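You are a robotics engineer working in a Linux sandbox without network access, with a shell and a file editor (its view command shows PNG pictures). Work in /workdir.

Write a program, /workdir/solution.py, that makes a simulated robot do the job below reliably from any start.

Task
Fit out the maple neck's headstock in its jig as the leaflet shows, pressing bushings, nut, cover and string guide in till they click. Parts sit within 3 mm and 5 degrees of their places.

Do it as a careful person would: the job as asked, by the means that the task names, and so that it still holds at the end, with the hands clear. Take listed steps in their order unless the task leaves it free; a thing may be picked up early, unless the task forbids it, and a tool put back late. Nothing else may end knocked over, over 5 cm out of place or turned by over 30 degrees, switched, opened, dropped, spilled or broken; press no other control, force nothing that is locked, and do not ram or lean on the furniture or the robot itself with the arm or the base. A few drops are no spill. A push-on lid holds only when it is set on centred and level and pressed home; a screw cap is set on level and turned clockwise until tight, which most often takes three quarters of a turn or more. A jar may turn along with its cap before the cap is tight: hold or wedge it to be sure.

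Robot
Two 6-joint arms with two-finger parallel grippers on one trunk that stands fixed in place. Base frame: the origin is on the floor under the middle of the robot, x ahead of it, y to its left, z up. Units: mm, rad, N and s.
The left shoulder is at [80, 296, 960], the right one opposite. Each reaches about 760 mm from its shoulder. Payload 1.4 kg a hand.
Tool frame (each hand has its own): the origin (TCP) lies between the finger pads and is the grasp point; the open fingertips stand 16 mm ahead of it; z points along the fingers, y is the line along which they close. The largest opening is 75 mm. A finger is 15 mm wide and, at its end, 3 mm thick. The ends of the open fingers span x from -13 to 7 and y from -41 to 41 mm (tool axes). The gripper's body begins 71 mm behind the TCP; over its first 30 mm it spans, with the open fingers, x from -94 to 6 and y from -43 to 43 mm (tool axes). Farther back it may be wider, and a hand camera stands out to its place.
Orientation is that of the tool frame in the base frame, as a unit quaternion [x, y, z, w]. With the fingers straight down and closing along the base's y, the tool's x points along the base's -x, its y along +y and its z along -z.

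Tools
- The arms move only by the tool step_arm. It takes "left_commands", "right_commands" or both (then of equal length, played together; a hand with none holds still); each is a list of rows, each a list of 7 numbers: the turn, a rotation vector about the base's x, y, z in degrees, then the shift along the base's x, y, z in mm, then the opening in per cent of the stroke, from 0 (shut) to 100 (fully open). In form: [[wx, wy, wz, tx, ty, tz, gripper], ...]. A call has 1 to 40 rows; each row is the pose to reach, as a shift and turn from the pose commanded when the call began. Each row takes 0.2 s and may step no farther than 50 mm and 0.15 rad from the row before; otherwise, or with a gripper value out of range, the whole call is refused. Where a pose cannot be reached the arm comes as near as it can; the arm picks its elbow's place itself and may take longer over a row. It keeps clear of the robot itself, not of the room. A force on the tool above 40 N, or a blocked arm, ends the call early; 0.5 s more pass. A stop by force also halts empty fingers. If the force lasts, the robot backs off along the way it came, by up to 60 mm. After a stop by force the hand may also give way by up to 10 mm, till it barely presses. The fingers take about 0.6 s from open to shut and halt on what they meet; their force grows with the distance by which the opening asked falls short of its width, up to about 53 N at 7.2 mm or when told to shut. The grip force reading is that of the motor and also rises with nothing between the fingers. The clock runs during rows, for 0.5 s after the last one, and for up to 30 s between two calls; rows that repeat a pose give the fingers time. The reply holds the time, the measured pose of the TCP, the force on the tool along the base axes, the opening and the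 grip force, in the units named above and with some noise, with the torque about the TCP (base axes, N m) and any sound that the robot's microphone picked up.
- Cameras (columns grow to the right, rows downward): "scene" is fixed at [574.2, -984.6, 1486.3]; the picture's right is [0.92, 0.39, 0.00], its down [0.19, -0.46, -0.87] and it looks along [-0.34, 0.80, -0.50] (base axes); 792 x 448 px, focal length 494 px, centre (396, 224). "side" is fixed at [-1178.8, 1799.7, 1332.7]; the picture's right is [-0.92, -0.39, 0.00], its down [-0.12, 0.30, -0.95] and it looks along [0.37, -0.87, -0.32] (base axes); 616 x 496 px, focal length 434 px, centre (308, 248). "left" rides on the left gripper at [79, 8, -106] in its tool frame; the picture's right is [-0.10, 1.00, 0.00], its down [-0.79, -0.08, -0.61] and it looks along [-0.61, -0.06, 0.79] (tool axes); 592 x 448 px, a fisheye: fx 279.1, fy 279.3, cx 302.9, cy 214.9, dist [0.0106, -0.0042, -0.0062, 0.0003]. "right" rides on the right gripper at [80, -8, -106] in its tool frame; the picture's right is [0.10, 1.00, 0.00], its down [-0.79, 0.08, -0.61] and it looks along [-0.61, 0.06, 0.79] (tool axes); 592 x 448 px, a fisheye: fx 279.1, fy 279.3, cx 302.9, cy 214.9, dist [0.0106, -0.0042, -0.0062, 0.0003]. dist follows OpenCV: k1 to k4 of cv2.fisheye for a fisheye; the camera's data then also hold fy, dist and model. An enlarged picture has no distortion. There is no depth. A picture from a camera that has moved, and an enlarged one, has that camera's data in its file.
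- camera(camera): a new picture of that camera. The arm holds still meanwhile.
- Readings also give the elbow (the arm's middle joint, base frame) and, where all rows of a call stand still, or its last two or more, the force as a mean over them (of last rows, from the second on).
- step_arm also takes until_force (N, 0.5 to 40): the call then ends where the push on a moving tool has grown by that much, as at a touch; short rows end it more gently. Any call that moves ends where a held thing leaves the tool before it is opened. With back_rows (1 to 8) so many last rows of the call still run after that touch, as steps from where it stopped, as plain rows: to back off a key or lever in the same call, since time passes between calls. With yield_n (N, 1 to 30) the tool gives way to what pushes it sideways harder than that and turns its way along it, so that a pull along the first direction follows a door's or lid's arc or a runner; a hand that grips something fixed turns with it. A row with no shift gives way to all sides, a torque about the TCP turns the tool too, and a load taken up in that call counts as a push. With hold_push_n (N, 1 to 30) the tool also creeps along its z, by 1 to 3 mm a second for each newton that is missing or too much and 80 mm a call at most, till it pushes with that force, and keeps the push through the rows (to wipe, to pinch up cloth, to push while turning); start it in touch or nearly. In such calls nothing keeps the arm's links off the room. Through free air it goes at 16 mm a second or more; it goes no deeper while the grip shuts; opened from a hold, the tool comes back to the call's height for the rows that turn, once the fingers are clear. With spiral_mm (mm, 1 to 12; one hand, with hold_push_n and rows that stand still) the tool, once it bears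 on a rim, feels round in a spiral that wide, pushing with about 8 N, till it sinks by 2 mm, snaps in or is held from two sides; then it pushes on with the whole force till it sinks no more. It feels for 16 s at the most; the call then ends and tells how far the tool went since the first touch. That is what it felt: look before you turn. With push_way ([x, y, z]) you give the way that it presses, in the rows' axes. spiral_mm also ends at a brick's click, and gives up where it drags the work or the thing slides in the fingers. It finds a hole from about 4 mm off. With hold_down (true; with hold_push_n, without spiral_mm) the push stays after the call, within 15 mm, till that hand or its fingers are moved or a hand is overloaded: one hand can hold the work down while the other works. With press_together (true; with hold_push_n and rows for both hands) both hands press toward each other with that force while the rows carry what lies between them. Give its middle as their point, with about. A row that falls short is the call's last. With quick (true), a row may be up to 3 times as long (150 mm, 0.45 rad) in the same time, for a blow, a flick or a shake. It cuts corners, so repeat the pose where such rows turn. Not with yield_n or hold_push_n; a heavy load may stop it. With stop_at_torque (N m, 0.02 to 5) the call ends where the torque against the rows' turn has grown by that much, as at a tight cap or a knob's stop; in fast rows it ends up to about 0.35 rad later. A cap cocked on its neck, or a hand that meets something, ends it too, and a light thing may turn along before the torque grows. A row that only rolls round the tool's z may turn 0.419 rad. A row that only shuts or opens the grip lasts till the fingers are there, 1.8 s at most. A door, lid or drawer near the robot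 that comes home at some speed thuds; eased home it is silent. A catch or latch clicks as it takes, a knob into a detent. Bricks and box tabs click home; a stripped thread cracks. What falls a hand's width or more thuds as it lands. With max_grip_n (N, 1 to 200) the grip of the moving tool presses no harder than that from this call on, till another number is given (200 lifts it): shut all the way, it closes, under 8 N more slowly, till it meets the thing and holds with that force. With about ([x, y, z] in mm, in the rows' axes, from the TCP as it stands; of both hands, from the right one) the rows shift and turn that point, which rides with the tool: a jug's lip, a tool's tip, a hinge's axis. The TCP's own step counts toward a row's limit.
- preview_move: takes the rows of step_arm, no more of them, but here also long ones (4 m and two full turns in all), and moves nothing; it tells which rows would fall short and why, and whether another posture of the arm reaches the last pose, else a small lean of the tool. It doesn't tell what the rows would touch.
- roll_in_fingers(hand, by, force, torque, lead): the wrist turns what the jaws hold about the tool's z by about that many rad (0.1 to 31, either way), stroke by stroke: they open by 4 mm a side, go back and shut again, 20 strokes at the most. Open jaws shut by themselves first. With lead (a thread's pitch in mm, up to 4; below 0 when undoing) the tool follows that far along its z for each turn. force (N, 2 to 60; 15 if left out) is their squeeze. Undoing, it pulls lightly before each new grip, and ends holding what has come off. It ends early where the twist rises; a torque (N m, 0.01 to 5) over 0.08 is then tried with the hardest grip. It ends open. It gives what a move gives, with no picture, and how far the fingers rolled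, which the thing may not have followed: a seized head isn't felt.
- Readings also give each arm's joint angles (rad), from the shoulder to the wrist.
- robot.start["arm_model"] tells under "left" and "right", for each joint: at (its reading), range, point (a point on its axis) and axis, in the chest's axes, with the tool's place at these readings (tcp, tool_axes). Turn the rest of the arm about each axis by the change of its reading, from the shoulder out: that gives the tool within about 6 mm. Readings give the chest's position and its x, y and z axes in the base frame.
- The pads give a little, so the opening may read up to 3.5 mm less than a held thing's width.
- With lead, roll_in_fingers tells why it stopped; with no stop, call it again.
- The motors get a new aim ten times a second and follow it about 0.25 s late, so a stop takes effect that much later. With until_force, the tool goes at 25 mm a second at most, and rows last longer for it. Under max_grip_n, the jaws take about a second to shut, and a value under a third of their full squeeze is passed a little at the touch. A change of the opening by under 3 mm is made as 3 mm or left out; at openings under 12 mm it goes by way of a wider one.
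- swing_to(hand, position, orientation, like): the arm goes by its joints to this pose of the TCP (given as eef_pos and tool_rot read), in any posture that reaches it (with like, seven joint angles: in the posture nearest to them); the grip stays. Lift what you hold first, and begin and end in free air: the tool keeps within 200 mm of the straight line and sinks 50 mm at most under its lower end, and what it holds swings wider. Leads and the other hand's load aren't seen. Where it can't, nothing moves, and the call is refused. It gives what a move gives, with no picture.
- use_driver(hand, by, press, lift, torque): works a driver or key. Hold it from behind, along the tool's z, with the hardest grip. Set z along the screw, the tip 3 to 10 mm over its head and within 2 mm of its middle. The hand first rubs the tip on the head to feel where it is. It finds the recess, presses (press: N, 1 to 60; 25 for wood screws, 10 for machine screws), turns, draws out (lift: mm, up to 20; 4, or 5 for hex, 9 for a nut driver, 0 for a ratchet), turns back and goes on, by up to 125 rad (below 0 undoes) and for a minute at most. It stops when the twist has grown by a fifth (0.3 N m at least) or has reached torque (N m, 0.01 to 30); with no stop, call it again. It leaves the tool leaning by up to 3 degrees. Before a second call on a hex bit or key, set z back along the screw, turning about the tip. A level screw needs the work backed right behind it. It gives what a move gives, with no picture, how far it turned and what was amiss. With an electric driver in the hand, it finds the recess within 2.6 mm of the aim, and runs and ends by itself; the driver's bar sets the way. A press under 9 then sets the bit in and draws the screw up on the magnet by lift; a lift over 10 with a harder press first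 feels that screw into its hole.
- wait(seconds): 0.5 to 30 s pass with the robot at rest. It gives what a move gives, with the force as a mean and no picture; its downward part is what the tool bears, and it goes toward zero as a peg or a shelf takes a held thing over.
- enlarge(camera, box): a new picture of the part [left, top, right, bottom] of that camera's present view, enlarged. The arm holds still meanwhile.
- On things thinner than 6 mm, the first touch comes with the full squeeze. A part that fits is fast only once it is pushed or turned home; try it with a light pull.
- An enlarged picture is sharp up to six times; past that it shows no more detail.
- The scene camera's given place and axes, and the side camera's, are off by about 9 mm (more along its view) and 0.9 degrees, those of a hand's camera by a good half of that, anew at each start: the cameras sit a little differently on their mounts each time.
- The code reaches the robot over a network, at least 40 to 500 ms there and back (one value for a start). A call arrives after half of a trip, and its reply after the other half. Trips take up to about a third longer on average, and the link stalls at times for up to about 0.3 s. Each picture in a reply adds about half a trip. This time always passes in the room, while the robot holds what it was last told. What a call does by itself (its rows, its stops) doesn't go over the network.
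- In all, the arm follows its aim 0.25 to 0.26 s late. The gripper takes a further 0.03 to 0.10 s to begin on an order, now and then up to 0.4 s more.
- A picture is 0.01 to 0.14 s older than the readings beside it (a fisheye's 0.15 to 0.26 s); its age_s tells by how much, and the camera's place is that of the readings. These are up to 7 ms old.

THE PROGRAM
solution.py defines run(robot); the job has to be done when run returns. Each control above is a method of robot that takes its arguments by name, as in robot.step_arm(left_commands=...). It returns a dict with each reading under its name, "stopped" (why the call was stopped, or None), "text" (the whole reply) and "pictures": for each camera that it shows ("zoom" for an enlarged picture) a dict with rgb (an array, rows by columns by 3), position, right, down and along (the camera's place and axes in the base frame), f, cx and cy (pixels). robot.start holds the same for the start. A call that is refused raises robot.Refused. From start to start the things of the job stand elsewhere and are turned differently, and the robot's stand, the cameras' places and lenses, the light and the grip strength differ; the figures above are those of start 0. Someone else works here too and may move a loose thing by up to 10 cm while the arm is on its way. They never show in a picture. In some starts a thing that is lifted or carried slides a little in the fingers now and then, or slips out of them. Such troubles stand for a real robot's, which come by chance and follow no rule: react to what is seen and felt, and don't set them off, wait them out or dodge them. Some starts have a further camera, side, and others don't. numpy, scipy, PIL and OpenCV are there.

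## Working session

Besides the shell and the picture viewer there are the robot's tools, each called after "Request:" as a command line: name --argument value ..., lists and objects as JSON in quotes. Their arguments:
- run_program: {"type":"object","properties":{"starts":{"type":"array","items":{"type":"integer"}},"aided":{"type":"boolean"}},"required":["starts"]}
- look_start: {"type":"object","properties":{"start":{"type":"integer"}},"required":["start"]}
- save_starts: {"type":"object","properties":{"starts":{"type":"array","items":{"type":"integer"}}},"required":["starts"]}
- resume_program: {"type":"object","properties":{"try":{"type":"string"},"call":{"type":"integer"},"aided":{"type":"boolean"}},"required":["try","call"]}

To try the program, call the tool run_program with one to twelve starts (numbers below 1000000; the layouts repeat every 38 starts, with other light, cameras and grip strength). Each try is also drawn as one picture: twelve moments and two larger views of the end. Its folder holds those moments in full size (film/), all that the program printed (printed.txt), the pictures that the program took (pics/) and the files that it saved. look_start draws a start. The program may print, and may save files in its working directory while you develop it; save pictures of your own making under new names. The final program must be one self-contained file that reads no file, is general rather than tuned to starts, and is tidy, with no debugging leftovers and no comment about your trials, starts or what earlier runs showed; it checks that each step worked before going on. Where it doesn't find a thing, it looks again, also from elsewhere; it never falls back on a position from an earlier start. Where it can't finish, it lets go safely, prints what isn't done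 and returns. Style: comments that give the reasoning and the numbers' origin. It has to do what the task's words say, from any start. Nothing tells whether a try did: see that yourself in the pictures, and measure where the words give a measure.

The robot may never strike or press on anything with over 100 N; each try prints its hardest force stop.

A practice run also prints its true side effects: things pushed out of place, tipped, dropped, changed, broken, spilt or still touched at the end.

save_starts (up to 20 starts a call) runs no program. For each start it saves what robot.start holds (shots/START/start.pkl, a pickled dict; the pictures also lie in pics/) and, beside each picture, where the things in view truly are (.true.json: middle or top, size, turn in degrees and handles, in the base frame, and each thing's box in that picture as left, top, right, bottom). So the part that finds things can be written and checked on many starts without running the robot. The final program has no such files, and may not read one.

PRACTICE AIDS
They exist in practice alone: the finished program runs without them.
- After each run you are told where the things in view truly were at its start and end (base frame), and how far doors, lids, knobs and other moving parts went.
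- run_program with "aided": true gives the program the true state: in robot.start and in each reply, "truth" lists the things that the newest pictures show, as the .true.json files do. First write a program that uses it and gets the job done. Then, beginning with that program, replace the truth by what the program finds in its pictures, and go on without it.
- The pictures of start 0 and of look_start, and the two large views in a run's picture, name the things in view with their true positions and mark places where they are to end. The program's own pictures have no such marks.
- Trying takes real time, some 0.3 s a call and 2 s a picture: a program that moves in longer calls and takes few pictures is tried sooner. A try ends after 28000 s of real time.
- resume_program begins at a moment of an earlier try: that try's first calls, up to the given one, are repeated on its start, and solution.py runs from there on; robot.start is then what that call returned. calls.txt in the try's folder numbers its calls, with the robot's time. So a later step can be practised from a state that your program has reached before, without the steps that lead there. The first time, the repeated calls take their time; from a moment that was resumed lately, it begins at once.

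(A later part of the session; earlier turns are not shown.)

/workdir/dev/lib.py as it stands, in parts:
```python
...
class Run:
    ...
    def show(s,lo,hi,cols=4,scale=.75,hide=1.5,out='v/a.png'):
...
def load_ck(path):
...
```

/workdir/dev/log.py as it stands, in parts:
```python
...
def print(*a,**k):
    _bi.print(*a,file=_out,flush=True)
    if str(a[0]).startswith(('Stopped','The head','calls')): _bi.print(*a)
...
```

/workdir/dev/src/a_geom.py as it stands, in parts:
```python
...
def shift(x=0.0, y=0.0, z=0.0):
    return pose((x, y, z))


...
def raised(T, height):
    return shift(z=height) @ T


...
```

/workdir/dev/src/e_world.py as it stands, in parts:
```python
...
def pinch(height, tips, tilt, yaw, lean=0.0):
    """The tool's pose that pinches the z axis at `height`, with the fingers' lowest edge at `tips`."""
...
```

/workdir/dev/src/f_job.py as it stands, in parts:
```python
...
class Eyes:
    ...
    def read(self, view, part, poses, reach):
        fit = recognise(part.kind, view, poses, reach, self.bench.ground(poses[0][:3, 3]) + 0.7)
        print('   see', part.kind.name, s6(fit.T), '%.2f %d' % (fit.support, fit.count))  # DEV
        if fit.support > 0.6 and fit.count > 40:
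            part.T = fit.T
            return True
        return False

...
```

```bash
cd /workdir; for s in 3 4 6 1; do echo ==== $s; awk '/checkpoint 2/{f=1} /checkpoint 3/{f=0} f' runs/036_start$s/dev.txt | grep -v -e '^sight' -e seated -e line | cut -c1-190 | head -48; done
```

```text
==== 3
== checkpoint 2 call 341
neck grip right [120  15   0  15] 0.7164857954626532 0.3740840492159059 0.865853568238966
neck grip left [470  10   0  10] 0.29077371283257747 0.3302290971554609 0.9839406015826929
   neck right [-0.25 -1.27  0.21  0.03 -0.02 -0.01] 0.95 297
   land 3 [-0.16 -1.75 -0.74] [0.18 0.33 0.4 ]
   neck left [ 0.41  0.64  0.32 -0.02  0.   -0.12] 0.79 271
   land 2 [-0.38 -0.21 -0.42] [-0.17 -0.39  1.05]
[45.8, 56.3]
   neck right [ 0.56 -0.93  0.08 -0.08  0.32 -0.56] 0.99 220
   neck left [-0.1   0.62  0.44  0.41  0.04  0.15] 0.85 185
   neck right [ 0.52  0.77  1.24  2.93 -0.15 -1.13] 0.99 219
   neck left [ 0.46 -0.26  0.64 -1.5   0.12  0.93] 0.87 185
   neck left [ 0.   -0.04  0.19 -0.33  0.04  0.1 ] 0.86 187
   neck right [-0.03  0.28  0.28  0.95  0.57 -0.18] 1.00 220
   miss 41.0 [ 0.9  -2.96 -6.49] [-11.75  -2.96 -14.62] buttons [-0.74 -0.09  0.04  0.    0.    0.  ] 0.00 72
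   neck right [-0.15  0.39  0.27  1.64  1.3  -0.45] 1.00 220
   miss 30.0 [ 1.56  1.53 -0.95] [3.71 1.53 4.27] buttons [ 1.7   0.97 -0.02 -0.   -0.   -0.01] 0.02 61
   neck right [-0.17  0.19  0.13  0.85  1.34 -0.16] 0.94 223
   miss 30.0 [-1.15  0.51 -5.6 ] [1.59 0.51 6.13] buttons [-0.75  0.46  0.04  0.    0.    0.  ] 0.03 75
   neck right [-0.18  0.05  0.11  0.55  1.34  0.02] 0.96 224
   miss 30.0 [2.8  0.39 0.91] [-0.87  0.39  0.63] buttons [ 0.7  -0.03 -0.12 -0.   -0.    0.  ] 0.01 85
   neck right [-0.21  0.1   0.1   0.56  1.47 -0.03] 0.94 248
   miss 30.0 [3.46 0.37 1.88] [ 1.02  0.37 -1.  ] buttons [ 1.36  0.96 -0.03  0.   -0.    0.01] 0.07 88
   neck right [-0.22  0.17 -0.06  0.81  1.67 -0.25] 0.90 265
   miss 30.0 [-4.67 -2.59 -9.48] [-0.47 -2.59  2.19] buttons [ 1.78  0.36 -0.07 -0.   -0.   -0.01] 0.00 67
   neck right [-0.12  0.1   0.11  0.63  1.51 -0.3 ] 0.88 271
   miss 30.0 [ 2.96  0.05 -0.19] [0.68 0.05 0.11] buttons [-0.16 -0.49 -0.01 -0.   -0.    0.  ] 0.00 42
   neck right [-0.19  0.13 -0.05  0.63  1.16 -0.24] 0.83 280
   miss 30.0 [ 1.21 -1.15 -3.75] [-0.03 -1.15 -3.16] buttons [ 0.77 -1.34 -0.07 -0.   -0.    0.01] 0.00 38
   neck right [-0.82 -0.14 -1.07  1.33  2.39  0.03] 0.62 317
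   miss 19.0 [  2.79   0.11 -10.68] [ 0.31  0.11 -1.24] buttons [0. 0. 0. 0. 0. 0.] 0.00 0
MISHAP the right arm cannot reach [ 617. -131.  822.]
find [ 405.37 -233.29  740.54    0.11   -0.12    0.77] 0.9973544973544973 378
scan right [ 615.84 -250.12  740.  ] 8
   see machine head [ 634.28 -287.87  761.69   -0.04   -0.01    0.36] 0.81 202
move machine head [ 634.28 -287.87  761.69   -0.04   -0.01    0.36] cost 0.52 right [ 637.17 -287.94  756.67   -0.03   -0.05    0.49] True tilt 25
   see machine head [ 633.57 -288.89  761.62   -0.12    0.13    0.99] 0.72 213
   land 3 [ 0.81 -0.84  2.19] [-2.32  1.56 -2.84]
   grip [-1.66 -0.85 -1.64] 4.6
   held [-1.67 -0.66 -0.23  0.67  1.06 -0.58] 0.90 108
   base [ 0.88 -0.35 -0.03  0.02 -0.19  0.09] 0.98 101
   land 1 [0.58 1.24 0.14] [0. 0. 0.]
   land   [1.88 1.24 1.86] [ 5.58 -5.7  -0.15]
   touch  [4.52 1.4  1.89] [ 5.51 -6.25 -0.4 ]
   slide  [ 1.75 -1.42  2.38] [ 5.3  -6.48  0.08]
   right  [-0.63 -1.52  2.38] [-0.03 -0.23 -0.19]
   sink   [ 1.35 -0.26  2.9 ] [-0.08 -0.32 -0.09]
   held [ 1.42  0.05 -0.15  0.29 -3.31 -0.21] 0.90 93
==== 4
== checkpoint 2 call 201
neck grip right [120  20   0   5] 0.23250000000000004 0.3058650596198972 1.85955903953095
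neck grip left [470   5   0   5] 0.07624086536895586 0.2894063244778464 1.9330095800140346
   neck right [-0.27 -0.89 -0.15 -0.   -0.1   0.03] 0.91 355
   land 2 [-1.26 -0.42 -1.01] [0.31 0.55 0.83]
   neck left [ 0.02  0.66 -0.15  0.09  0.1  -0.16] 0.85 286
   land 1 [-0.52  1.11  1.05] [0. 0. 0.]
[43.8, 54.9]
   neck right [-0.64 -1.33  0.19  0.3  -0.08 -0.21] 0.97 226
   neck left [-0.44  0.29  0.38  0.36 -0.19 -0.05] 0.92 185
   neck right [ 0.22  0.16  0.39  1.16 -0.59 -0.71] 0.99 223
   neck left [-0.04  0.    0.06 -0.27  0.44  0.01] 0.92 186
   neck left [ 0.03  0.   -0.05 -0.26  0.92  0.  ] 0.91 188
   neck right [ 0.11  0.09  0.09  0.56 -0.62 -0.33] 0.97 224
   miss 41.0 [-8.32 -4.6  -3.78] [-0.94 -4.6  -1.82] buttons [ 0.4   0.35 -0.01 -0.   -0.   -0.  ] 0.00 57
   neck right [-0.05  0.04  0.08  0.95 -0.22 -0.1 ] 0.98 222
   miss 30.0 [6.43 3.26 1.66] [ 0.21  3.26 -2.21] buttons [ 2.58  1.07 -0.2   0.01 -0.01 -0.02] 1.00 73
   neck right [-0.1   0.06 -0.04  0.49  0.53  0.06] 0.99 223
   miss 30.0 [ 1.24 -1.08  0.72] [ 0.12 -1.08  0.71] buttons [ 2.67  3.48  0.21  0.   -0.   -0.01] 0.38 61
   neck right [-0.05  0.04 -0.06  0.18  0.44  0.03] 0.98 224
   miss 30.0 [ 3.69 -0.17  0.63] [ 1.31 -0.17  1.47] buttons [ 3.86  3.29  0.41  0.01 -0.01 -0.01] 0.38 77
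   neck right [-0.09  0.02 -0.04  0.32  0.67 -0.02] 0.98 225
   miss 30.0 [1.43 0.03 0.9 ] [-0.41  0.03  1.61] buttons [ 3.72  2.75  0.29  0.01 -0.01 -0.03] 0.42 65
   neck right [-0.19  0.03 -0.29  0.25  1.52  0.02] 0.97 229
   miss 19.0 [  0.88   0.14 -10.64] [-0.12  0.14 -0.88] buttons [ 3.63  2.84  0.28  0.01 -0.01  0.01] 0.39 61
   neck right [-0.03  0.04 -0.05  0.15  0.44 -0.04] 0.94 242
   miss 30.0 [-2.4  -1.52 -1.62] [ 0.39 -1.52 -2.3 ] buttons [ 0.05 -0.19  0.06  0.    0.   -0.  ] 0.00 43
   neck right [-0.05 -0.06 -0.09  0.04  0.55  0.04] 0.93 259
   miss 30.0 [ -8.29  -2.41 -10.11] [ 0.76 -2.41  2.59] buttons [ 0.34 -0.85 -0.04 -0.   -0.    0.  ] 0.00 46
   neck right [-0.04  0.04  0.01 -0.02  0.2  -0.  ] 0.91 260
   miss 30.0 [1.17 1.11 0.85] [2.23 1.11 1.5 ] buttons [ 3.6   2.55  0.38  0.01 -0.01 -0.  ] 0.46 70
   neck right [-0.02 -0.01 -0.05  0.04  0.24 -0.01] 0.90 263
   miss 30.0 [0.71 0.57 0.64] [ 1.67  0.57 -1.19] buttons [ 4.2   3.45  0.33  0.01 -0.01 -0.01] 0.43 70
   neck right [-0.09  0.02 -0.09  0.08  0.88 -0.04] 0.90 267
   miss 19.0 [ 4.62  5.03 -9.62] [-0.74  5.03 -0.52] buttons [ 2.44  0.96 -0.08 -0.    0.    0.  ] 1.00 67
   neck right [-0.02 -0.01 -0.06  0.08  0.35 -0.  ] 0.88 268
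   miss 30.0 [4.16 3.29 0.58] [ 1.57  3.29 -0.53] buttons [ 5.22  2.6   0.37  0.02 -0.02 -0.05] 1.00 68
   neck right [-0.02  0.03 -0.   -0.01  0.5  -0.07] 0.90 271
   miss 30.0 [-2.6  -0.92  0.39] [-0.85 -0.92  0.81] buttons [ 0.42 -0.05  0.02  0.   -0.   -0.  ] 0.00 34
   neck right [-0.11  0.   -0.18  0.13  0.73  0.04] 0.88 273
   miss 30.0 [ 5.72  3.45 -5.3 ] [-0.5   3.45  1.28] buttons [ 5.17  1.8   0.2   0.02 -0.01 -0.08] 0.98 64
   neck right [-0.01  0.01 -0.03 -0.01  0.1   0.  ] 0.90 274
   miss 30.0 [-2.36 -1.93  0.32] [ 0.59 -1.93 -0.57] buttons [ 0.44  0.03  0.02  0.   -0.   -0.  ] 0.00 37
   neck right [-0.08 -0.05 -0.09  0.14  0.66 -0.06] 0.84 287
   miss 30.0 [-8.16 -3.8  -4.01] [ 0.48 -3.8   0.77] buttons [ 1.11  0.   -0.08 -0.   -0.   -0.  ] 0.00 29
   neck right [ 0.02  0.03  0.02  0.1  -0.18 -0.04] 0.86 276
   miss 30.0 [1.91 1.04 5.67] [0.41 1.04 0.45] buttons [ 2.62  1.53  0.23  0.02 -0.01 -0.06] 0.97 65
   neck right [ 0.02  0.04  0.06 -0.04 -0.19 -0.06] 0.86 277
==== 6
== checkpoint 2 call 269
neck grip right [120  25   0  15] 0.9016980214787313 0.26555078420630696 0.8850511139891827
neck grip left [470  15   0  10] 0.34526416298559215 0.28743320366508696 0.9999240289103378
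   neck right [ 0.25 -0.79 -0.39  0.1  -0.12  0.06] 0.59 561
MISHAP the neck is not at the right hand
find [ 406.98 -285.01  740.64    0.     -0.13   -2.99] 0.9973544973544973 378
neck grip right [120  25   0  15] 1.0062425368850383 0.2530514526180459 0.8082794277173283
neck grip left [470  15   0  10] 0.39176400737491546 0.27681777098527227 0.893776729942374
   neck right [ 0.43 -0.33 -0.36  0.06 -0.14  0.1 ] 0.61 564
   land 2 [1.65 0.02 0.65] [0.22 0.48 1.15]
   neck left [ 0.22  0.31 -0.36  0.06  0.3  -0.11] 0.78 335
   land 1 [ 0.22 -1.09 -0.09] [0. 0. 0.]
[45.7, 56.1]
   neck right [ 0.49  1.06  0.59 -0.    0.07 -1.66] 0.79 329
   neck left [-0.42 -0.17 -0.02  0.15 -0.17  0.19] 0.89 228
   neck right [ 0.67  0.74  1.03  2.4  -0.15 -1.63] 0.71 330
   neck left [ 0.46 -0.23  0.91 -1.8   0.13  1.07] 0.87 228
   neck left [-0.03 -0.05  0.07 -0.29  0.76  0.01] 0.84 230
   neck right [ 0.26  0.18  0.23  0.75 -0.83 -0.53] 0.76 322
   miss 41.0 [ 7.86  1.66 10.04] [1.88 1.66 2.31] buttons [2.33 1.44 0.58 0.04 0.01 0.19] 1.00 45
   neck right [-0.19  0.21  0.1   0.84  1.16 -0.23] 0.73 340
   miss 30.0 [ 5.37  1.76 -9.74] [-3.12  1.76 -6.08] buttons [ 2.7   1.33  0.    0.02 -0.    0.16] 1.00 49
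   neck right [-0.19  0.14  0.04  0.65  1.29 -0.14] 0.68 373
   miss 30.0 [ 4.64 -0.52  0.32] [-2.61 -0.52  0.48] buttons [2.85 0.88 0.16 0.02 0.01 0.06] 0.95 63
   neck right [-0.75  0.34 -1.2   0.24  1.64 -0.07] 0.46 446
MISHAP the neck is not at the right hand
find [ 412.47 -280.42  740.49    0.06   -0.07   -2.71] 0.9973614775725593 379
neck grip right [120  25   0  15] 1.0312378473090182 0.2533318217574507 0.7869737481281239
neck grip left [470  15   0  10] 0.40501540902853694 0.27519546501570413 0.878198827086976
   neck right [-0.24 -0.73 -0.08  0.13 -0.06  0.09] 0.60 561
MISHAP the neck is not at the right hand
find [ 412.4  -280.83  740.37    0.03   -0.04   -2.69] 0.9973614775725593 379
neck grip right [120  25   0  15] 1.0642339932246352 0.25683026606982445 0.7553143997076859
neck grip left [470  15   0  10] 0.4441656329429961 0.27641947066363926 0.8310513679478314
   neck right [-0.02 -0.86 -0.22  0.08 -0.11 -0.01] 0.62 561
   land 1 [-0.4   0.51  1.11] [0. 0. 0.]
   neck left [-0.03  0.54 -0.47  0.15  0.08 -0.14] 0.77 335
   land 1 [-0.31 -0.49  0.9 ] [0. 0. 0.]
[45.9, 55.9]
   neck right [ 0.59 -0.85  0.26  0.06  0.23 -1.6 ] 0.81 327
   neck left [ 0.09  0.18  0.37 -0.3  -0.01  0.24] 0.89 223
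   neck right [ 0.69  0.67  0.93  2.73 -0.21 -1.8 ] 0.72 326
   neck left [ 0.35 -0.18  0.91 -1.68  0.24  0.79] 0.87 226
   neck left [ 0.07 -0.03  0.19 -0.34  0.52  0.07] 0.84 227
   neck right [ 0.23  0.22  0.51  0.66  0.07 -0.46] 0.74 326
   miss 41.0 [8.41 1.24 4.86] [-0.02  1.24 -0.23] buttons [ 0.01 -0.45 -0.02 -0.   -0.    0.  ] 0.00 23
   neck right [-0.18  0.09  0.07  0.56  1.21 -0.01] 0.70 366
   miss 30.0 [8.96 0.93 0.16] [-2.4   0.93 -1.85] buttons [2.82 0.66 0.03 0.01 0.   0.04] 1.00 30
==== 1
== checkpoint 2 call 193
neck grip right [135   5   0   5] 0.07250000000000001 0.35161440414642886 1.8728291545095317
neck grip left [470   0   0   5] 0.0625 0.31759374461023615 1.8920366179995274
   neck right [-0.52 -0.9  -0.21  0.04  0.04  0.05] 0.88 268
   land 5 [-1.45 -0.52 -1.13] [ 0.99 -0.53  0.36]
   neck left [-0.31  1.09  0.18  0.31  0.04 -0.12] 0.78 259
   land 4 [-0.38  1.3   0.07] [ 0.02 -0.07  1.22]
[44.2, 55.0]
   neck right [-0.41 -1.4  -0.77  0.44 -0.19 -0.11] 0.97 183
   neck left [-0.42  0.16  0.78 -0.04 -0.14  0.34] 0.85 181
   neck right [ 0.03  0.05  0.06  0.2  -0.03 -0.12] 0.93 184
   neck left [-0.02 -0.03  0.04  0.09  0.09 -0.01] 0.90 181
   neck left [ 0.01 -0.05  0.01 -0.37  0.49 -0.05] 0.87 181
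   neck right [ 0.03 -0.03  0.26  0.43 -0.29 -0.1 ] 0.93 183
   miss 41.0 [ 1.86 -0.76  5.23] [-0.05 -0.76 -0.27] buttons [ 1.43 -0.98  1.79  0.04  0.01  0.11] 0.90 87
   neck right [-0.06  0.13 -0.28  0.9   1.91  0.04] 0.97 184
   miss 30.0 [ -0.64   0.72 -11.74] [1.58 0.72 1.  ] buttons [1.55 0.08 1.84 0.03 0.02 0.  ] 0.98 45
   neck right [-0.02  0.    0.06  0.13  0.04 -0.01] 0.92 185
   miss 30.0 [-0.55 -2.16  1.87] [ 0.61 -2.16 -1.61] buttons [ 0.57 -0.01  0.43  0.01 -0.01 -0.29] 0.91 90
   neck right [ 0.03 -0.04  0.12  0.05  0.03 -0.06] 0.91 186
   miss 30.0 [-0.19 -0.77  6.97] [ 1.41 -0.77  2.71] buttons [ 1.83  0.63  1.21  0.04 -0.01 -0.16] 0.87 101
   neck right [-0.07 -0.02 -0.28  0.54  0.41  0.07] 0.92 185
   miss 30.0 [-2.05 -0.34  3.76] [-2.59 -0.34  2.61] buttons [ 1.08  0.34 -0.4  -0.    0.   -0.11] 0.95 100
   neck right [ 0.04  0.02  0.65  0.75 -0.09 -0.16] 0.92 186
   miss 30.0 [ 0.01 -0.02  4.28] [ 1.84 -0.02  1.12] buttons [ 1.44  0.07  1.19  0.02 -0.01 -0.1 ] 0.90 94
   neck right [-0.03 -0.03 -0.08  0.34  0.63  0.02] 0.93 187
   miss 30.0 [ 0.27  0.12 -2.07] [ 1.52  0.12 -0.01] buttons [ 3.42  0.37  1.35  0.06  0.   -0.09] 0.97 71
   neck right [-0.03  0.05 -0.1   0.28  0.6  -0.01] 0.91 187
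   miss 19.0 [ 0.95  1.4  -1.74] [1.3  1.4  4.12] buttons [ 2.64 -0.09  1.88  0.04 -0.02  0.01] 0.90 103
   neck right [ 0.02 -0.02  0.12  0.31 -0.38  0.01] 0.89 187
   miss 3 [-2.03 -1.86 -3.88] [ 0.61 -1.86 -9.06] buttons [ 2.48 -0.44  1.87  0.03 -0.01  0.  ] 0.92 132
   neck right [-0.09  0.06 -0.18  0.23  0.49 -0.  ] 0.93 188
   miss 3 [-0.96  0.7  -3.19] [-1.84  0.7   0.44] buttons [ 1.04 -0.04  1.24  0.02 -0.03  0.33] 0.95 138
   neck right [-0.01  0.01  0.01  0.29  0.16  0.06] 0.89 188
   miss 3 [-1.79  0.48 -3.89] [-1.28  0.48  1.03] buttons [ 2.46 -0.4   0.25  0.02 -0.01  0.05] 0.93 135
   neck right [-0.02  0.01  0.06  0.3   0.24  0.02] 0.90 188
   miss 3 [-1.64  0.58 -3.96] [-1.09  0.58  0.39] buttons [ 1.87  0.15  0.3   0.01 -0.01  0.  ] 0.93 133
   neck right [-0.02 -0.01  0.    0.23  0.33 -0.01] 0.92 190
   miss 3 [-1.47  0.78 -3.95] [-1.26  0.78  0.73] buttons [ 1.22 -0.39 -0.34  0.   -0.01  0.14] 0.94 133
   neck right [ 0.02  0.03  0.15  0.39  0.03 -0.1 ] 0.93 191
   miss 3 [-1.65  0.68 -4.17] [-1.45  0.68 -0.12] buttons [ 2.99  0.05  0.1   0.02 -0.01  0.13] 0.95 134
   neck right [-0.02 -0.02 -0.06  0.16  0.31 -0.05] 0.91 190
   miss 3 [-1.09  1.05 -4.  ] [-0.91  1.05  1.  ] buttons [ 2.93  0.1   0.19  0.02 -0.01  0.06] 0.92 131
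   neck right [-0.01  0.05  0.13  0.23  0.29 -0.1 ] 0.91 191
   miss 3 [-1.27  0.99 -4.1 ] [-1.06  0.99  0.88] buttons [ 2.86  0.13 -0.22  0.01 -0.01  0.01] 0.95 132
   neck right [-0.02 -0.06 -0.13  0.06  0.07  0.01] 0.91 190
   miss 3 [-1.43  0.87 -4.11] [-0.52  0.87  1.11] buttons [ 2.61  0.22 -0.13  0.01 -0.01  0.  ] 0.92 132
   neck right [ 0.01 -0.03  0.02 -0.12 -0.14 -0.01] 0.91 191
```

```bash
cd /workdir; python3 - <<'E'
exec(open('dev/lib.py').read())
r=Run('runs/036_start2');print([n for n in r.info if 302<n<340])
r.show(303,330,3,0.8)
E
```

```text
[305, 308, 313, 314, 317, 318, 320, 321, 331, 333, 335, 337, 339]
```

View /workdir/v/a.png

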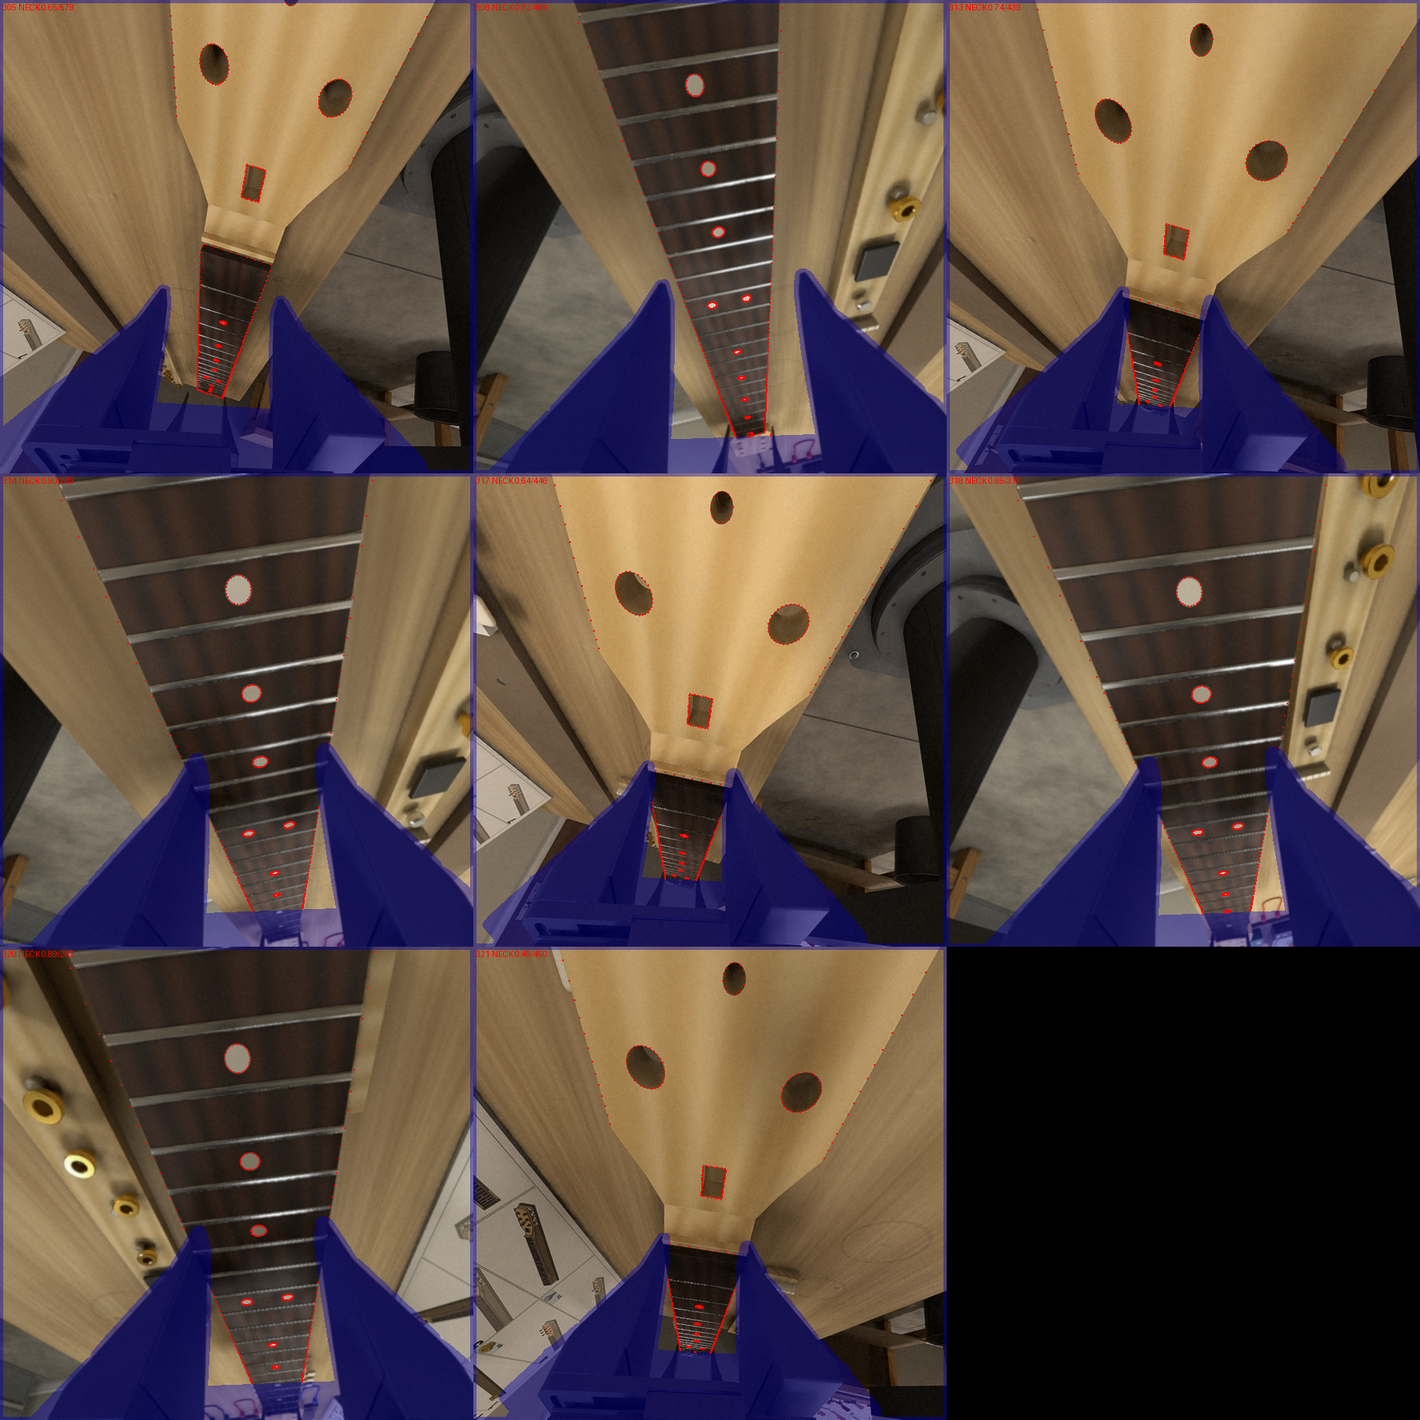

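```bash
cd /workdir; ls shots | head -30; python3 - <<'E'
exec(open('dev/lib.py').read())
for s in range(20):
    f=glob.glob('shots/%d/**/*.true.json'%s,recursive=True)
    T={}
    for g in f:
        for t in json.load(open(g)) if isinstance(json.load(open(g)),list) else json.load(open(g)).get('things',[]):
            T[t.get('name')]=t
    if s==0: print(T.keys()); print([v for k,v in T.items() if 'neck' in k or 'jig' in k])
    print(s,[(k,v.get('middle') or v.get('top')) for k,v in T.items() if 'neck' in k or 'jig' in k or 'cover' in k])
job=load_ck('runs/036_start0/ck_2.pkl')
a=job.right
print(a.pivots,a.axes,a.limits,a.tool_home,a.home)
E
```

```text
0
1
10
11
12
13
14
15
16
17
18
19
2
3
4
5
6
7
8
9
dict_keys(['fretted maple neck', 'gold machine head', 'gold bushing', 'truss rod cover', 'silver string guide', 'white string nut'])
[{'name': 'fretted maple neck', 'centre': [406.0, 137.0, 753.0], 'size': [646.0, 72.0, 27.0], 'yaw': -90.0, 'tilt': 0, 'foot_top_z': [740.0, 767.0], 'box': [64, 117, 457, 189]}]
0 [('fretted maple neck', None), ('truss rod cover', None)]
1 [('fretted maple neck', None), ('truss rod cover', None)]
2 [('fretted maple neck', None), ('truss rod cover', None)]
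3 [('fretted maple neck', None), ('truss rod cover', None)]
4 [('fretted maple neck', None), ('truss rod cover', None)]
5 [('fretted maple neck', None), ('truss rod cover', None)]
6 [('fretted maple neck', None), ('truss rod cover', None)]
7 [('fretted maple neck', None), ('truss rod cover', None)]
8 [('fretted maple neck', None), ('truss rod cover', None)]
9 [('fretted maple neck', None), ('truss rod cover', None)]
10 [('fretted maple neck', None), ('truss rod cover', None)]
11 [('fretted maple neck', None), ('truss rod cover', None)]
12 [('fretted maple neck', None), ('truss rod cover', None)]
13 [('fretted maple neck', None), ('truss rod cover', None)]
14 [('fretted maple neck', None), ('truss rod cover', None)]
15 [('fretted maple neck', None), ('truss rod cover', None)]
16 [('fretted maple neck', None), ('truss rod cover', None)]
17 [('fretted maple neck', None), ('truss rod cover', None)]
18 [('fretted maple neck', None), ('truss rod cover', None)]
19 [('fretted maple neck', None), ('truss rod cover', None)]
[[  60.1 -299.9  919.3]
 [  78.7 -307.4  960.2]
 [ 104.4 -317.8 1222.7]
 [ 337.9 -412.2 1209.6]
 [ 373.7 -426.7 1135.1]
 [ 336.7 -411.7 1100.3]] [[ 0.    0.    1.  ]
 [ 0.38  0.93  0.  ]
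 [ 0.38  0.93  0.  ]
 [ 0.38  0.93  0.  ]
 [-0.93  0.37  0.01]
 [-0.01  0.01 -1.  ]] [[-2.58  3.02]
 [-1.54  2.06]
 [ 0.24  3.05]
 [-1.54  1.54]
 [ 0.03  3.11]
 [-2.06  2.06]] [[  -1.      0.     -0.01  291.4 ]
 [   0.      1.      0.01 -410.7 ]
 [   0.01    0.01   -1.    969.8 ]
 [   0.      0.      0.      1.  ]] [-0.38  0.11  1.76  1.29  1.57 -0.38]
```

```bash
cd /workdir; cat > dev/layouts.py <<'E'
def layouts():
    L={}
    for s in range(20):
        T={}
        for g in glob.glob('/workdir/shots/%d/**/*.true.json'%s,recursive=True):
            j=json.load(open(g))
            for t in j if isinstance(j,list) else j.get('things',[]): T[t['name']]=t
        c=T['truss rod cover']['centre'];n=T['fretted maple neck']
        L[s]=dict(jig=(c[0]+100,c[1]-368),neck=n['centre'],yaw=n['yaw'])
    return L
E
python3 - <<'E'
exec(open('dev/lib.py').read());exec(open('dev/layouts.py').read())
job=load_ck('runs/036_start0/ck_2.pkl')
for a in job.arms: a.calibration.value[a.side][:]=a.calibration.prior[a.side][0]
L=layouts()
for s,l in L.items():
    seat=shift(*l['jig'],770);out=[]
    for arm,ys,side in ((job.right,(120,),1),(job.left,(400,470,),-1)):
        for y in ys:
            row=[]
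            for tilts in ((0,5),range(-10,21,5),range(-10,41,5)):
                grid=np.array(list(itertools.product(tilts,range(0,25,1))))
                g=np.array([shift(y=y)@pinch(20,8,t,side*90,-side*le) for t,le in grid])
                room=np.min([arm.room(raised(seat,up)@g) for up in (0,42)],0)
                row.append(min(grid[room>0.08,1],default=99))
            out.append(row)
    print(s,l['jig'],l['neck'][:2],l['yaw'],[list(map(int,o)) for o in out])
E
```

```text
0 (625.0, -153.0) [406.0, 137.0] -90.0 [[99, 22, 14], [12, 10, 10], [10, 10, 10]]
1 (575.0, -303.0) [375.0, -33.0] -88.0 [[3, 0, 0], [11, 5, 0], [4, 1, 0]]
2 (625.0, -253.0) [417.0, -57.0] -92.0 [[18, 14, 10], [17, 13, 9], [13, 11, 10]]
3 (625.0, -253.0) [415.0, 17.0] -91.0 [[18, 14, 10], [17, 13, 9], [13, 11, 10]]
4 (575.0, -203.0) [380.0, 52.0] -90.0 [[12, 6, 0], [2, 0, 0], [0, 0, 0]]
5 (525.0, -253.0) [307.0, 2.0] -90.0 [[0, 0, 0], [0, 0, 0], [0, 0, 0]]
6 (625.0, -203.0) [424.0, -28.0] -93.0 [[23, 17, 11], [14, 11, 10], [11, 10, 10]]
7 (575.0, -253.0) [356.0, -10.0] -90.0 [[7, 2, 0], [6, 1, 0], [1, 0, 0]]
8 (475.0, -303.0) [273.0, -46.0] -90.0 [[0, 0, 0], [0, 0, 0], [0, 0, 0]]
9 (475.0, -253.0) [277.0, 29.0] -88.0 [[0, 0, 0], [0, 0, 0], [0, 0, 0]]
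10 (575.0, -203.0) [378.0, -29.0] -91.0 [[12, 6, 0], [2, 0, 0], [0, 0, 0]]
11 (525.0, -353.0) [317.0, -125.0] -92.0 [[0, 0, 0], [5, 0, 0], [0, 0, 0]]
12 (525.0, -253.0) [329.0, -32.0] -90.0 [[0, 0, 0], [0, 0, 0], [0, 0, 0]]
13 (625.0, -303.0) [414.0, -51.0] -89.0 [[15, 11, 9], [22, 16, 11], [16, 12, 9]]
14 (625.0, -253.0) [434.0, 33.0] -91.0 [[18, 14, 10], [17, 13, 9], [13, 11, 10]]
15 (525.0, -253.0) [322.0, -10.0] -91.0 [[0, 0, 0], [0, 0, 0], [0, 0, 0]]
16 (525.0, -303.0) [314.0, 1.0] -89.0 [[0, 0, 0], [0, 0, 0], [0, 0, 0]]
17 (625.0, -303.0) [433.0, -63.0] -90.0 [[15, 11, 9], [22, 16, 11], [16, 12, 9]]
18 (575.0, -303.0) [382.0, -55.0] -88.0 [[3, 0, 0], [11, 5, 0], [4, 1, 0]]
19 (525.0, -303.0) [307.0, -46.0] -90.0 [[0, 0, 0], [0, 0, 0], [0, 0, 0]]
```

```bash
cd /workdir; python3 - <<'E'
exec(open('dev/lib.py').read());exec(open('dev/layouts.py').read())
L=layouts()
for s in range(20):
    st=pickle.load(open('shots/%d/start.pkl'%s,'rb'));p=st['pictures']
    print(s,L[s]['jig'],np.array(p['scene']['position']),p['scene']['f'],p['scene']['rgb'].shape,np.array(p['side']['position']) if 'side' in p else None, st['chest position'])
E
ls runs/036_start4/film; grep -n "checkpoint" runs/036_start4/dev.txt; sed -n '1,3p;230,236p' runs/036_start4/calls.txt
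```

```text
0 (625.0, -153.0) [ 574.2 -984.6 1486.3] 493.5 (448, 792, 3) [-1178.8  1799.7  1332.7] [0.1, 0.1, 960.2]
1 (575.0, -303.0) [-1274.6 -1134.3  2064.6] 533.4 (448, 792, 3) [ -219.9 -1376.3  1222.8] [0.1, 0.0, 960.1]
2 (625.0, -253.0) [-1374.5 -1126.7  1922.6] 552.3 (448, 792, 3) [  254.8 -1272.3  1347.8] [0.2, 0.1, 960.0]
3 (625.0, -253.0) [ 871.8  427.2 2165.1] 358.4 (448, 792, 3) [ -364.7 -1589.2  1562. ] [-0.0, 0.1, 960.0]
4 (575.0, -203.0) [ 675.  1060.4 2096.7] 420.0 (448, 792, 3) [  384.6 -1343.4  1709.8] [0.0, 0.1, 959.9]
5 (525.0, -253.0) [-1016.2 -1223.9  2065.6] 512.0 (448, 792, 3) [  351.5 -1144.6  1197.4] [0.1, 0.0, 959.9]
6 (625.0, -203.0) [ 676.2 1152.9 2080.1] 449.1 (448, 792, 3) [ 528.8 1768.2 1445.5] [0.0, -0.1, 960.0]
7 (575.0, -253.0) [ 766.2  786.4 2171.8] 416.7 (448, 792, 3) [ -188.1 -1319.6  1267.4] [-0.1, -0.0, 960.1]
8 (475.0, -303.0) [ 688.4  153.8 2196.6] 329.9 (448, 792, 3) [ -285.6 -1625.2  1612.4] [-0.1, -0.3, 959.8]
9 (475.0, -253.0) [ 733.8 1014.7 1978.9] 442.2 (448, 792, 3) [ -197.  -1256.3  1486.6] [0.2, -0.2, 959.9]
10 (575.0, -203.0) [ 844.  1148.2 1885. ] 439.8 (448, 792, 3) [-790.2 1875.7 1598.7] [-0.0, 0.1, 960.0]
11 (525.0, -353.0) [ 815.5  407.7 2075.5] 389.3 (448, 792, 3) [ -485.7 -1773.3  1251.2] [-0.2, -0.1, 960.1]
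12 (525.0, -253.0) [ 661.4 1143.2 1974. ] 404.0 (448, 792, 3) [  303.1 -1148.2  1295.1] [-0.1, -0.1, 959.9]
13 (625.0, -303.0) [ 901.7 1134.5 1828. ] 430.3 (448, 792, 3) [ -178.2 -1303.2  1514.7] [-0.2, 0.0, 960.0]
14 (625.0, -253.0) [ -352.5 -1491.1  1907.8] 603.6 (448, 792, 3) [  447.9 -1119.3  1503.2] [-0.0, -0.2, 960.1]
15 (525.0, -253.0) [   18.3 -1253.3  1341.8] 477.3 (448, 792, 3) [  795.9 -1243.9  1427.2] [-0.1, -0.2, 959.9]
16 (525.0, -303.0) [ 763.   465.2 2108. ] 381.5 (448, 792, 3) [ -352.6 -1546.3  1702.2] [-0.1, -0.2, 960.0]
17 (625.0, -303.0) [ -499.9 -1184.7  1737.2] 438.9 (448, 792, 3) [  377.3 -1240.8  1207.5] [0.1, -0.1, 959.9]
18 (575.0, -303.0) [ 336.1 -939.6 1858.9] 405.9 (448, 792, 3) [  340.  -1207.   1285.3] [-0.0, -0.0, 960.0]
19 (525.0, -303.0) [ -264.2 -1156.4  1804.6] 485.0 (448, 792, 3) [ -481.4 -1714.4  1321.8] [0.1, 0.1, 960.0]
00_0s.png
01_46s.png
02_104s.png
03_155s.png
04_244s.png
05_338s.png
06_518s.png
07_713s.png
08_881s.png
09_1031s.png
10_1271s.png
11_1472s.png
42:== checkpoint 1 call 78
135:== checkpoint 2 call 201
312:== checkpoint 3 call 512
493:== checkpoint 4 call 844
1 1.5 s swing_to
2 2.9 s swing_to
3 6.2 s step_arm
230 410.8 s enlarge
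231 412.8 s step_arm
232 413.6 s swing_to
233 414.4 s swing_to
234 414.5 s enlarge
235 416.5 s step_arm
236 416.6 s enlarge
```

```bash
cd /workdir; awk '/checkpoint 4/{f=1} f' runs/036_start4/dev.txt | cut -c1-200 | head -50; echo; awk '/checkpoint 1/{f=1} /checkpoint 2/{f=0} f' runs/036_start6/dev.txt | cut -c1-170 | sed -n '40,150p'
```

```text
== checkpoint 4 call 844
move nut [477.77  76.26 751.77   0.02   0.    -1.06] cost 0.55 right [ 573.89 -100.93  791.4    -0.02    0.2    -1.08] True tilt 25
   see nut [477.96  76.94 751.78  -0.01  -0.    -1.16] 1.00 184
   land 8 [-0.59 -1.09  0.19] [-2.31 -1.41 -3.5 ]
   grip [ 0.42 -1.09 -0.43] 4.5
   held [ 1.46  0.18  0.01 -0.71  3.37  0.28] 1.00 73
   base [-0.37 -0.14  0.05  0.11 -0.1   0.12] 1.00 74
   land 3 [ 0.83  0.74 -0.11] [-0.4   0.29  1.2 ]
   land   [-0.82 -2.76  2.11] [-5.03  0.19 -0.38]
   touch  [-3.98 -3.63 -2.64] [-5.35  0.65 -0.35]
   slide  [-3.94  1.72 -4.76] [-4.76  0.84  0.62]
   right  [-4.04  1.94 -5.29] [0.03 0.78 0.18]
   sink   [-3.66  0.94 -4.32] [0.19 0.44 0.2 ]
   line [-1.7   0.82  0.48  0.14 -0.01 -0.01] 1.00 69
   land 6 [-0.81  0.57 -1.59] [-2.24 -0.39 -2.91]
   press 9 [-1.26 -1.48 -4.6 ] False
   press 13 [-1.92 -1.25 -6.05] False
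   press 17 [-3.24 -1.6  -7.68] False
   press 21 [ -6.01  -2.03 -10.98] False
   press 25 [ -7.72  -2.75 -16.49] False
   #885 stops so far: 1 | stopped in row 3 (right hand): the arm was blocked (hand on something outside); the commanded pose is now the measured one
MISHAP a move was stopped: stopped in row 3 (right hand): the arm was blocked (hand on something outside); the commanded pose is now the measured one
   #887 stops so far: 1
   #888 stops so far: 1
   #889 stops so far: 1
scan right [ 570.28 -102.5   740.  ] 60
   see nut [ 537.95 -193.87  740.     -0.01    0.01  -79.33] 0.39 114
   see nut [ 542.18 -233.47  740.     -0.01    0.01   88.87] 0.39 113
   see nut [ 541.61 -260.49  740.     -0.     -0.     89.26] 0.33 113
   see nut [602.85  90.45 749.88  -0.04  -0.   178.96] 0.68 113
move nut [602.85  90.45 749.88  -0.04  -0.   178.96] cost inf right [ 573.89 -100.93  791.4    -0.02    0.2    -1.08] True tilt 50
Stopped: the nut lies where the hands cannot take it. Not done: the nut, the truss rod cover, the string guide
   #895 stops so far: 1
calls 895 pics 199 real 891 s cpu 84 s

   right  [-1.31 -1.31 -5.18] [ 0.19  0.34 -0.14]
   sink   [-0.84 -0.32 -5.36] [-0.08  0.32 -0.22]
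   line [ 0.02 -0.53  0.14 -0.08  0.02 -0.13] 0.96 181
   seated machine head [-0.18 -0.11  0.05 -0.06 -0.24 -0.06] 0.91 202
move machine head [ 540.37 -238.16  739.99    0.01   -0.09 -138.62] cost 0.43 right [ 599.9  -166.79  756.67    0.1    -0.02 -179.97] True tilt 20
   see machine head [ 540.48 -239.08  739.92    0.09   -0.07 -138.38] 0.93 246
   land 1 [-0.42  0.23  0.07] [0. 0. 0.]
   grip [ 0.01  0.48 -0.08] 4.8
   held [-0.49 -0.17  0.09  0.17  1.92 -0.81] 0.91 180
   base [ 0.35 -0.57  0.54  0.01 -0.09 -0.07] 0.98 117
   land 1 [ 0.16  0.57 -0.87] [0. 0. 0.]
   land   [-2.32  3.04  2.87] [ 5.55  5.27 -0.06]
   touch  [-0.86  3.68 -2.68] [ 5.81  4.96 -0.22]
   slide  [-0.32  0.14 -2.78] [ 5.89  5.64 -0.16]
   right  [ 0.26 -1.65 -6.15] [0.1  0.16 0.13]
   sink   [-0.81 -0.35 -5.99] [ 0.11 -0.03  0.14]
   line [-1.11  0.4   0.52  0.09  0.01  0.01] 0.45 161
   seated machine head [-1.94 -0.64  0.45 -0.41 -0.45  0.63] 0.55 185
MISHAP the machine head is not home
scan right [ 597.97 -167.87  740.  ] 14
   see machine head [ 597.14 -166.14  761.76    0.05   -0.35 -179.64] 0.70 235
move machine head [ 597.14 -166.14  761.76    0.05   -0.35 -179.64] cost 0.38 right [ 599.9  -166.79  756.67    0.1    -0.02 -179.97] True tilt 20
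   see machine head [ 596.22 -167.79  761.7     0.16   -0.2  -179.7 ] 0.58 237
MISHAP the machine head is no longer where it was
scan right [ 599.31 -166.01  740.  ] 14
   see machine head [ 596.97 -166.91  761.76    0.05   -0.4  -179.66] 0.68 234
move machine head [ 596.97 -166.91  761.76    0.05   -0.4  -179.66] cost 0.38 right [ 599.9  -166.79  756.67    0.1    -0.02 -179.97] True tilt 20
   see machine head [ 596.07 -167.94  761.7     0.18   -0.2  -179.74] 0.60 236
   land 2 [-0.41 -0.08 -1.12] [0.1  0.71 1.44]
   grip [0.78 0.03 0.91] 4.8
   held [-0.62  0.3  -0.3  -0.17 -1.46  0.49] 0.82 184
   base [ 0.4  -0.15  0.28 -0.    0.03 -0.07] 0.98 122
   land 1 [-0.11  0.82  0.21] [0. 0. 0.]
   land   [-2.59  3.3   1.79] [5.81 5.8  0.1 ]
   touch  [-4.16  2.85  1.18] [5.77 5.93 0.09]
   slide  [-2.71 -0.16  0.9 ] [ 5.76  6.13 -0.18]
   right  [ 0.84 -0.88  2.79] [ 0.15 -0.17  0.18]
   sink   [-0.11  0.52  1.98] [ 0.02  0.21 -0.17]
   held [-1.09 -0.18 -0.02 -0.97  2.89 -0.91] 0.60 163
   SLID [-0.5   0.07  0.65 -1.1   2.57 -0.73] 0.61 163
   base [ 0.36 -0.47 -0.27 -0.07 -0.01 -0.06] 0.98 129
   land 1 [-0.35  0.39  0.15] [0. 0. 0.]
   land   [-2.83 -2.09  1.85] [-5.73  5.82 -0.03]
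   touch  [-2.82 -1.61  1.07] [-5.5   5.84 -0.07]
   slide  [0.26 0.12 1.04] [-5.65  5.65  0.19]
   right  [ 2.89  1.31 -1.9 ] [-0.22 -0.62  0.01]
   sink   [ 1.82  0.25 -1.92] [-0.06 -0.13 -0.02]
   held [ 0.1  -0.24 -0.2   1.13 -2.36  0.49] 0.78 169
   base [ 0.46 -0.23  0.38  0.   -0.06 -0.  ] 0.99 142
   land 1 [ 0.54 -0.75 -0.01] [0. 0. 0.]
   land   [-1.94  1.73  2.02] [5.72 5.44 0.06]
   touch  [-0.99  1.85  0.32] [5.84 5.36 0.04]
   slide  [-0.68 -0.61  0.6 ] [ 5.92  5.82 -0.13]
   right  [ 1.86 -0.86  2.03] [-0.11 -0.23  0.05]
   sink   [1.43 0.79 1.7 ] [ 0.04 -0.16 -0.07]
   held [-1.34 -0.41 -0.06  0.1   0.36 -0.15] 0.76 170
   base [ 0.19 -0.45 -0.04 -0.02  0.03 -0.09] 0.99 141
   land 1 [-0.34  1.08 -0.34] [0. 0. 0.]
   land   [-2.81 -1.4   2.34] [-5.36  5.52 -0.07]
   touch  [-2.78 -1.45 -0.13] [-5.4   5.68 -0.06]
   slide  [ 0.1   1.07 -0.68] [-5.49  5.66 -0.05]
   right  [ 2.36  1.29 -3.14] [ 0.14 -0.91  0.08]
   sink   [ 2.35  0.31 -2.59] [ 0.21 -0.53 -0.1 ]
   held [ 0.93  0.33 -0.16 -0.12 -0.11  0.18] 0.81 172
   base [ 0.21 -0.28  0.04 -0.01  0.04 -0.02] 0.99 140
   land 1 [-0.07  0.15  0.11] [0. 0. 0.]
   land   [-2.55  2.62  1.89] [5.63 5.69 0.37]
   touch  [-5.77  2.29  0.78] [6.05 6.65 0.11]
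   slide  [-1.89 -0.69  0.42] [5.45 5.99 0.  ]
   right  [ 0.85 -1.73  2.45] [0.23 0.07 0.14]
   sink   [0.36 0.46 1.43] [ 0.07  0.08 -0.08]
   held [-1.29 -0.44 -0.04  0.14  0.46 -0.18] 0.77 171
   base [ 0.3   0.05 -0.13  0.07  0.    0.02] 0.99 142
   land 1 [0.4  0.51 1.28] [0. 0. 0.]
   land   [-2.07 -1.96  0.72] [-5.64  5.3  -0.24]
   touch  [-2.25 -1.73 -0.2 ] [-5.48  5.61 -0.39]
   slide  [ 1.9   1.53 -3.4 ] [-5.53  5.48 -0.14]
   right  [ 2.57  1.94 -3.98] [ 0.36 -0.4   0.05]
   sink   [ 1.8   0.81 -3.9 ] [ 0.25 -0.65  0.14]
   line [ 0.59 -0.58  0.01  0.01  0.01 -0.05] 0.97 141
   seated machine head [-0.25  0.08 -0.19  0.19 -0.37  0.31] 0.97 183
move machine head [ 525.09   37.73  739.97   -0.17   -0.1  -121.27] cost 0.51 right [ 599.92 -204.79  756.68    0.1    -0.02 -179.97] True tilt 25
   see machine head [ 525.02   36.71  739.9    -0.1     0.07 -121.21] 0.83 224
   land 1 [-0.44  0.7   0.79] [0. 0. 0.]
   grip [-0.49  0.81 -0.65] 4.8
   held [-1.07  0.06 -0.08 -0.26 -2.8  -0.56] 0.68 151
   SLID [-0.79  0.09  0.11 -0.5  -3.14 -0.73] 0.68 155
   base [ 0.32 -0.32 -0.16 -0.03 -0.02  0.05] 0.91 162
   land 3 [-0.73  0.49  0.73] [ 0.62  0.56 -0.41]
   land   [-3.2   2.96  1.27] [ 6.09  5.48 -0.4 ]
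   touch  [-2.73  2.88 -1.11] [ 6.3   5.7  -0.21]
   slide  [ 1.83 -1.63 -2.91] [5.35 5.25 0.19]
   right  [ 2.49 -2.   -4.53] [ 0.21 -0.24  0.17]
   sink   [ 1.58 -0.56 -4.69] [-0.01 -0.29 -0.15]
   line [ 0.37 -0.27  0.09 -0.09 -0.02  0.  ] 0.99 150
   seated machine head [-0.17 -0.5   0.01 -0.08 -0.45 -0.02] 0.90 183
move machine head [522.5  -34.78 740.     0.02   0.09 -40.07] cost 0.65 right [ 599.94 -242.79  756.69    0.1    -0.02 -179.97] True tilt 25
   see machine head [523.54 -34.81 739.96   0.21  -0.1  -40.76] 0.98 250
   land 2 [-0.27  0.35 -1.08] [0.2  1.07 2.16]
   grip [0.12 0.24 1.14] 4.8
   held [ 0.14 -0.37 -0.06  0.71  0.07 -0.27] 0.88 185
   base [0.34 0.03 0.28 0.02 0.06 0.03] 0.87 77
   land 2 [1.09 1.21 0.88] [-0.91 -0.05 -1.89]
   land   [-1.38  3.68  1.12] [5.84 5.34 0.03]
   touch  [-3.52  4.02 -2.11] [ 6.44  5.6  -0.1 ]
   slide  [ 0.53 -1.05 -5.19] [5.54 5.65 0.1 ]
   right  [ 1.1  -1.4  -5.92] [ 0.39 -0.24  0.11]
   sink   [ 0.69  0.1  -5.73] [ 0.32 -0.24  0.03]
   line [ 0.29  0.53 -0.08 -0.03  0.03 -0.02] 0.95 99
   seated machine head [ 0.06 -0.05 -0.45 -0.21 -0.28  0.49] 0.84 205
   line [-0.13  0.02  0.01 -0.19  0.3  -0.15] 0.88 176
```

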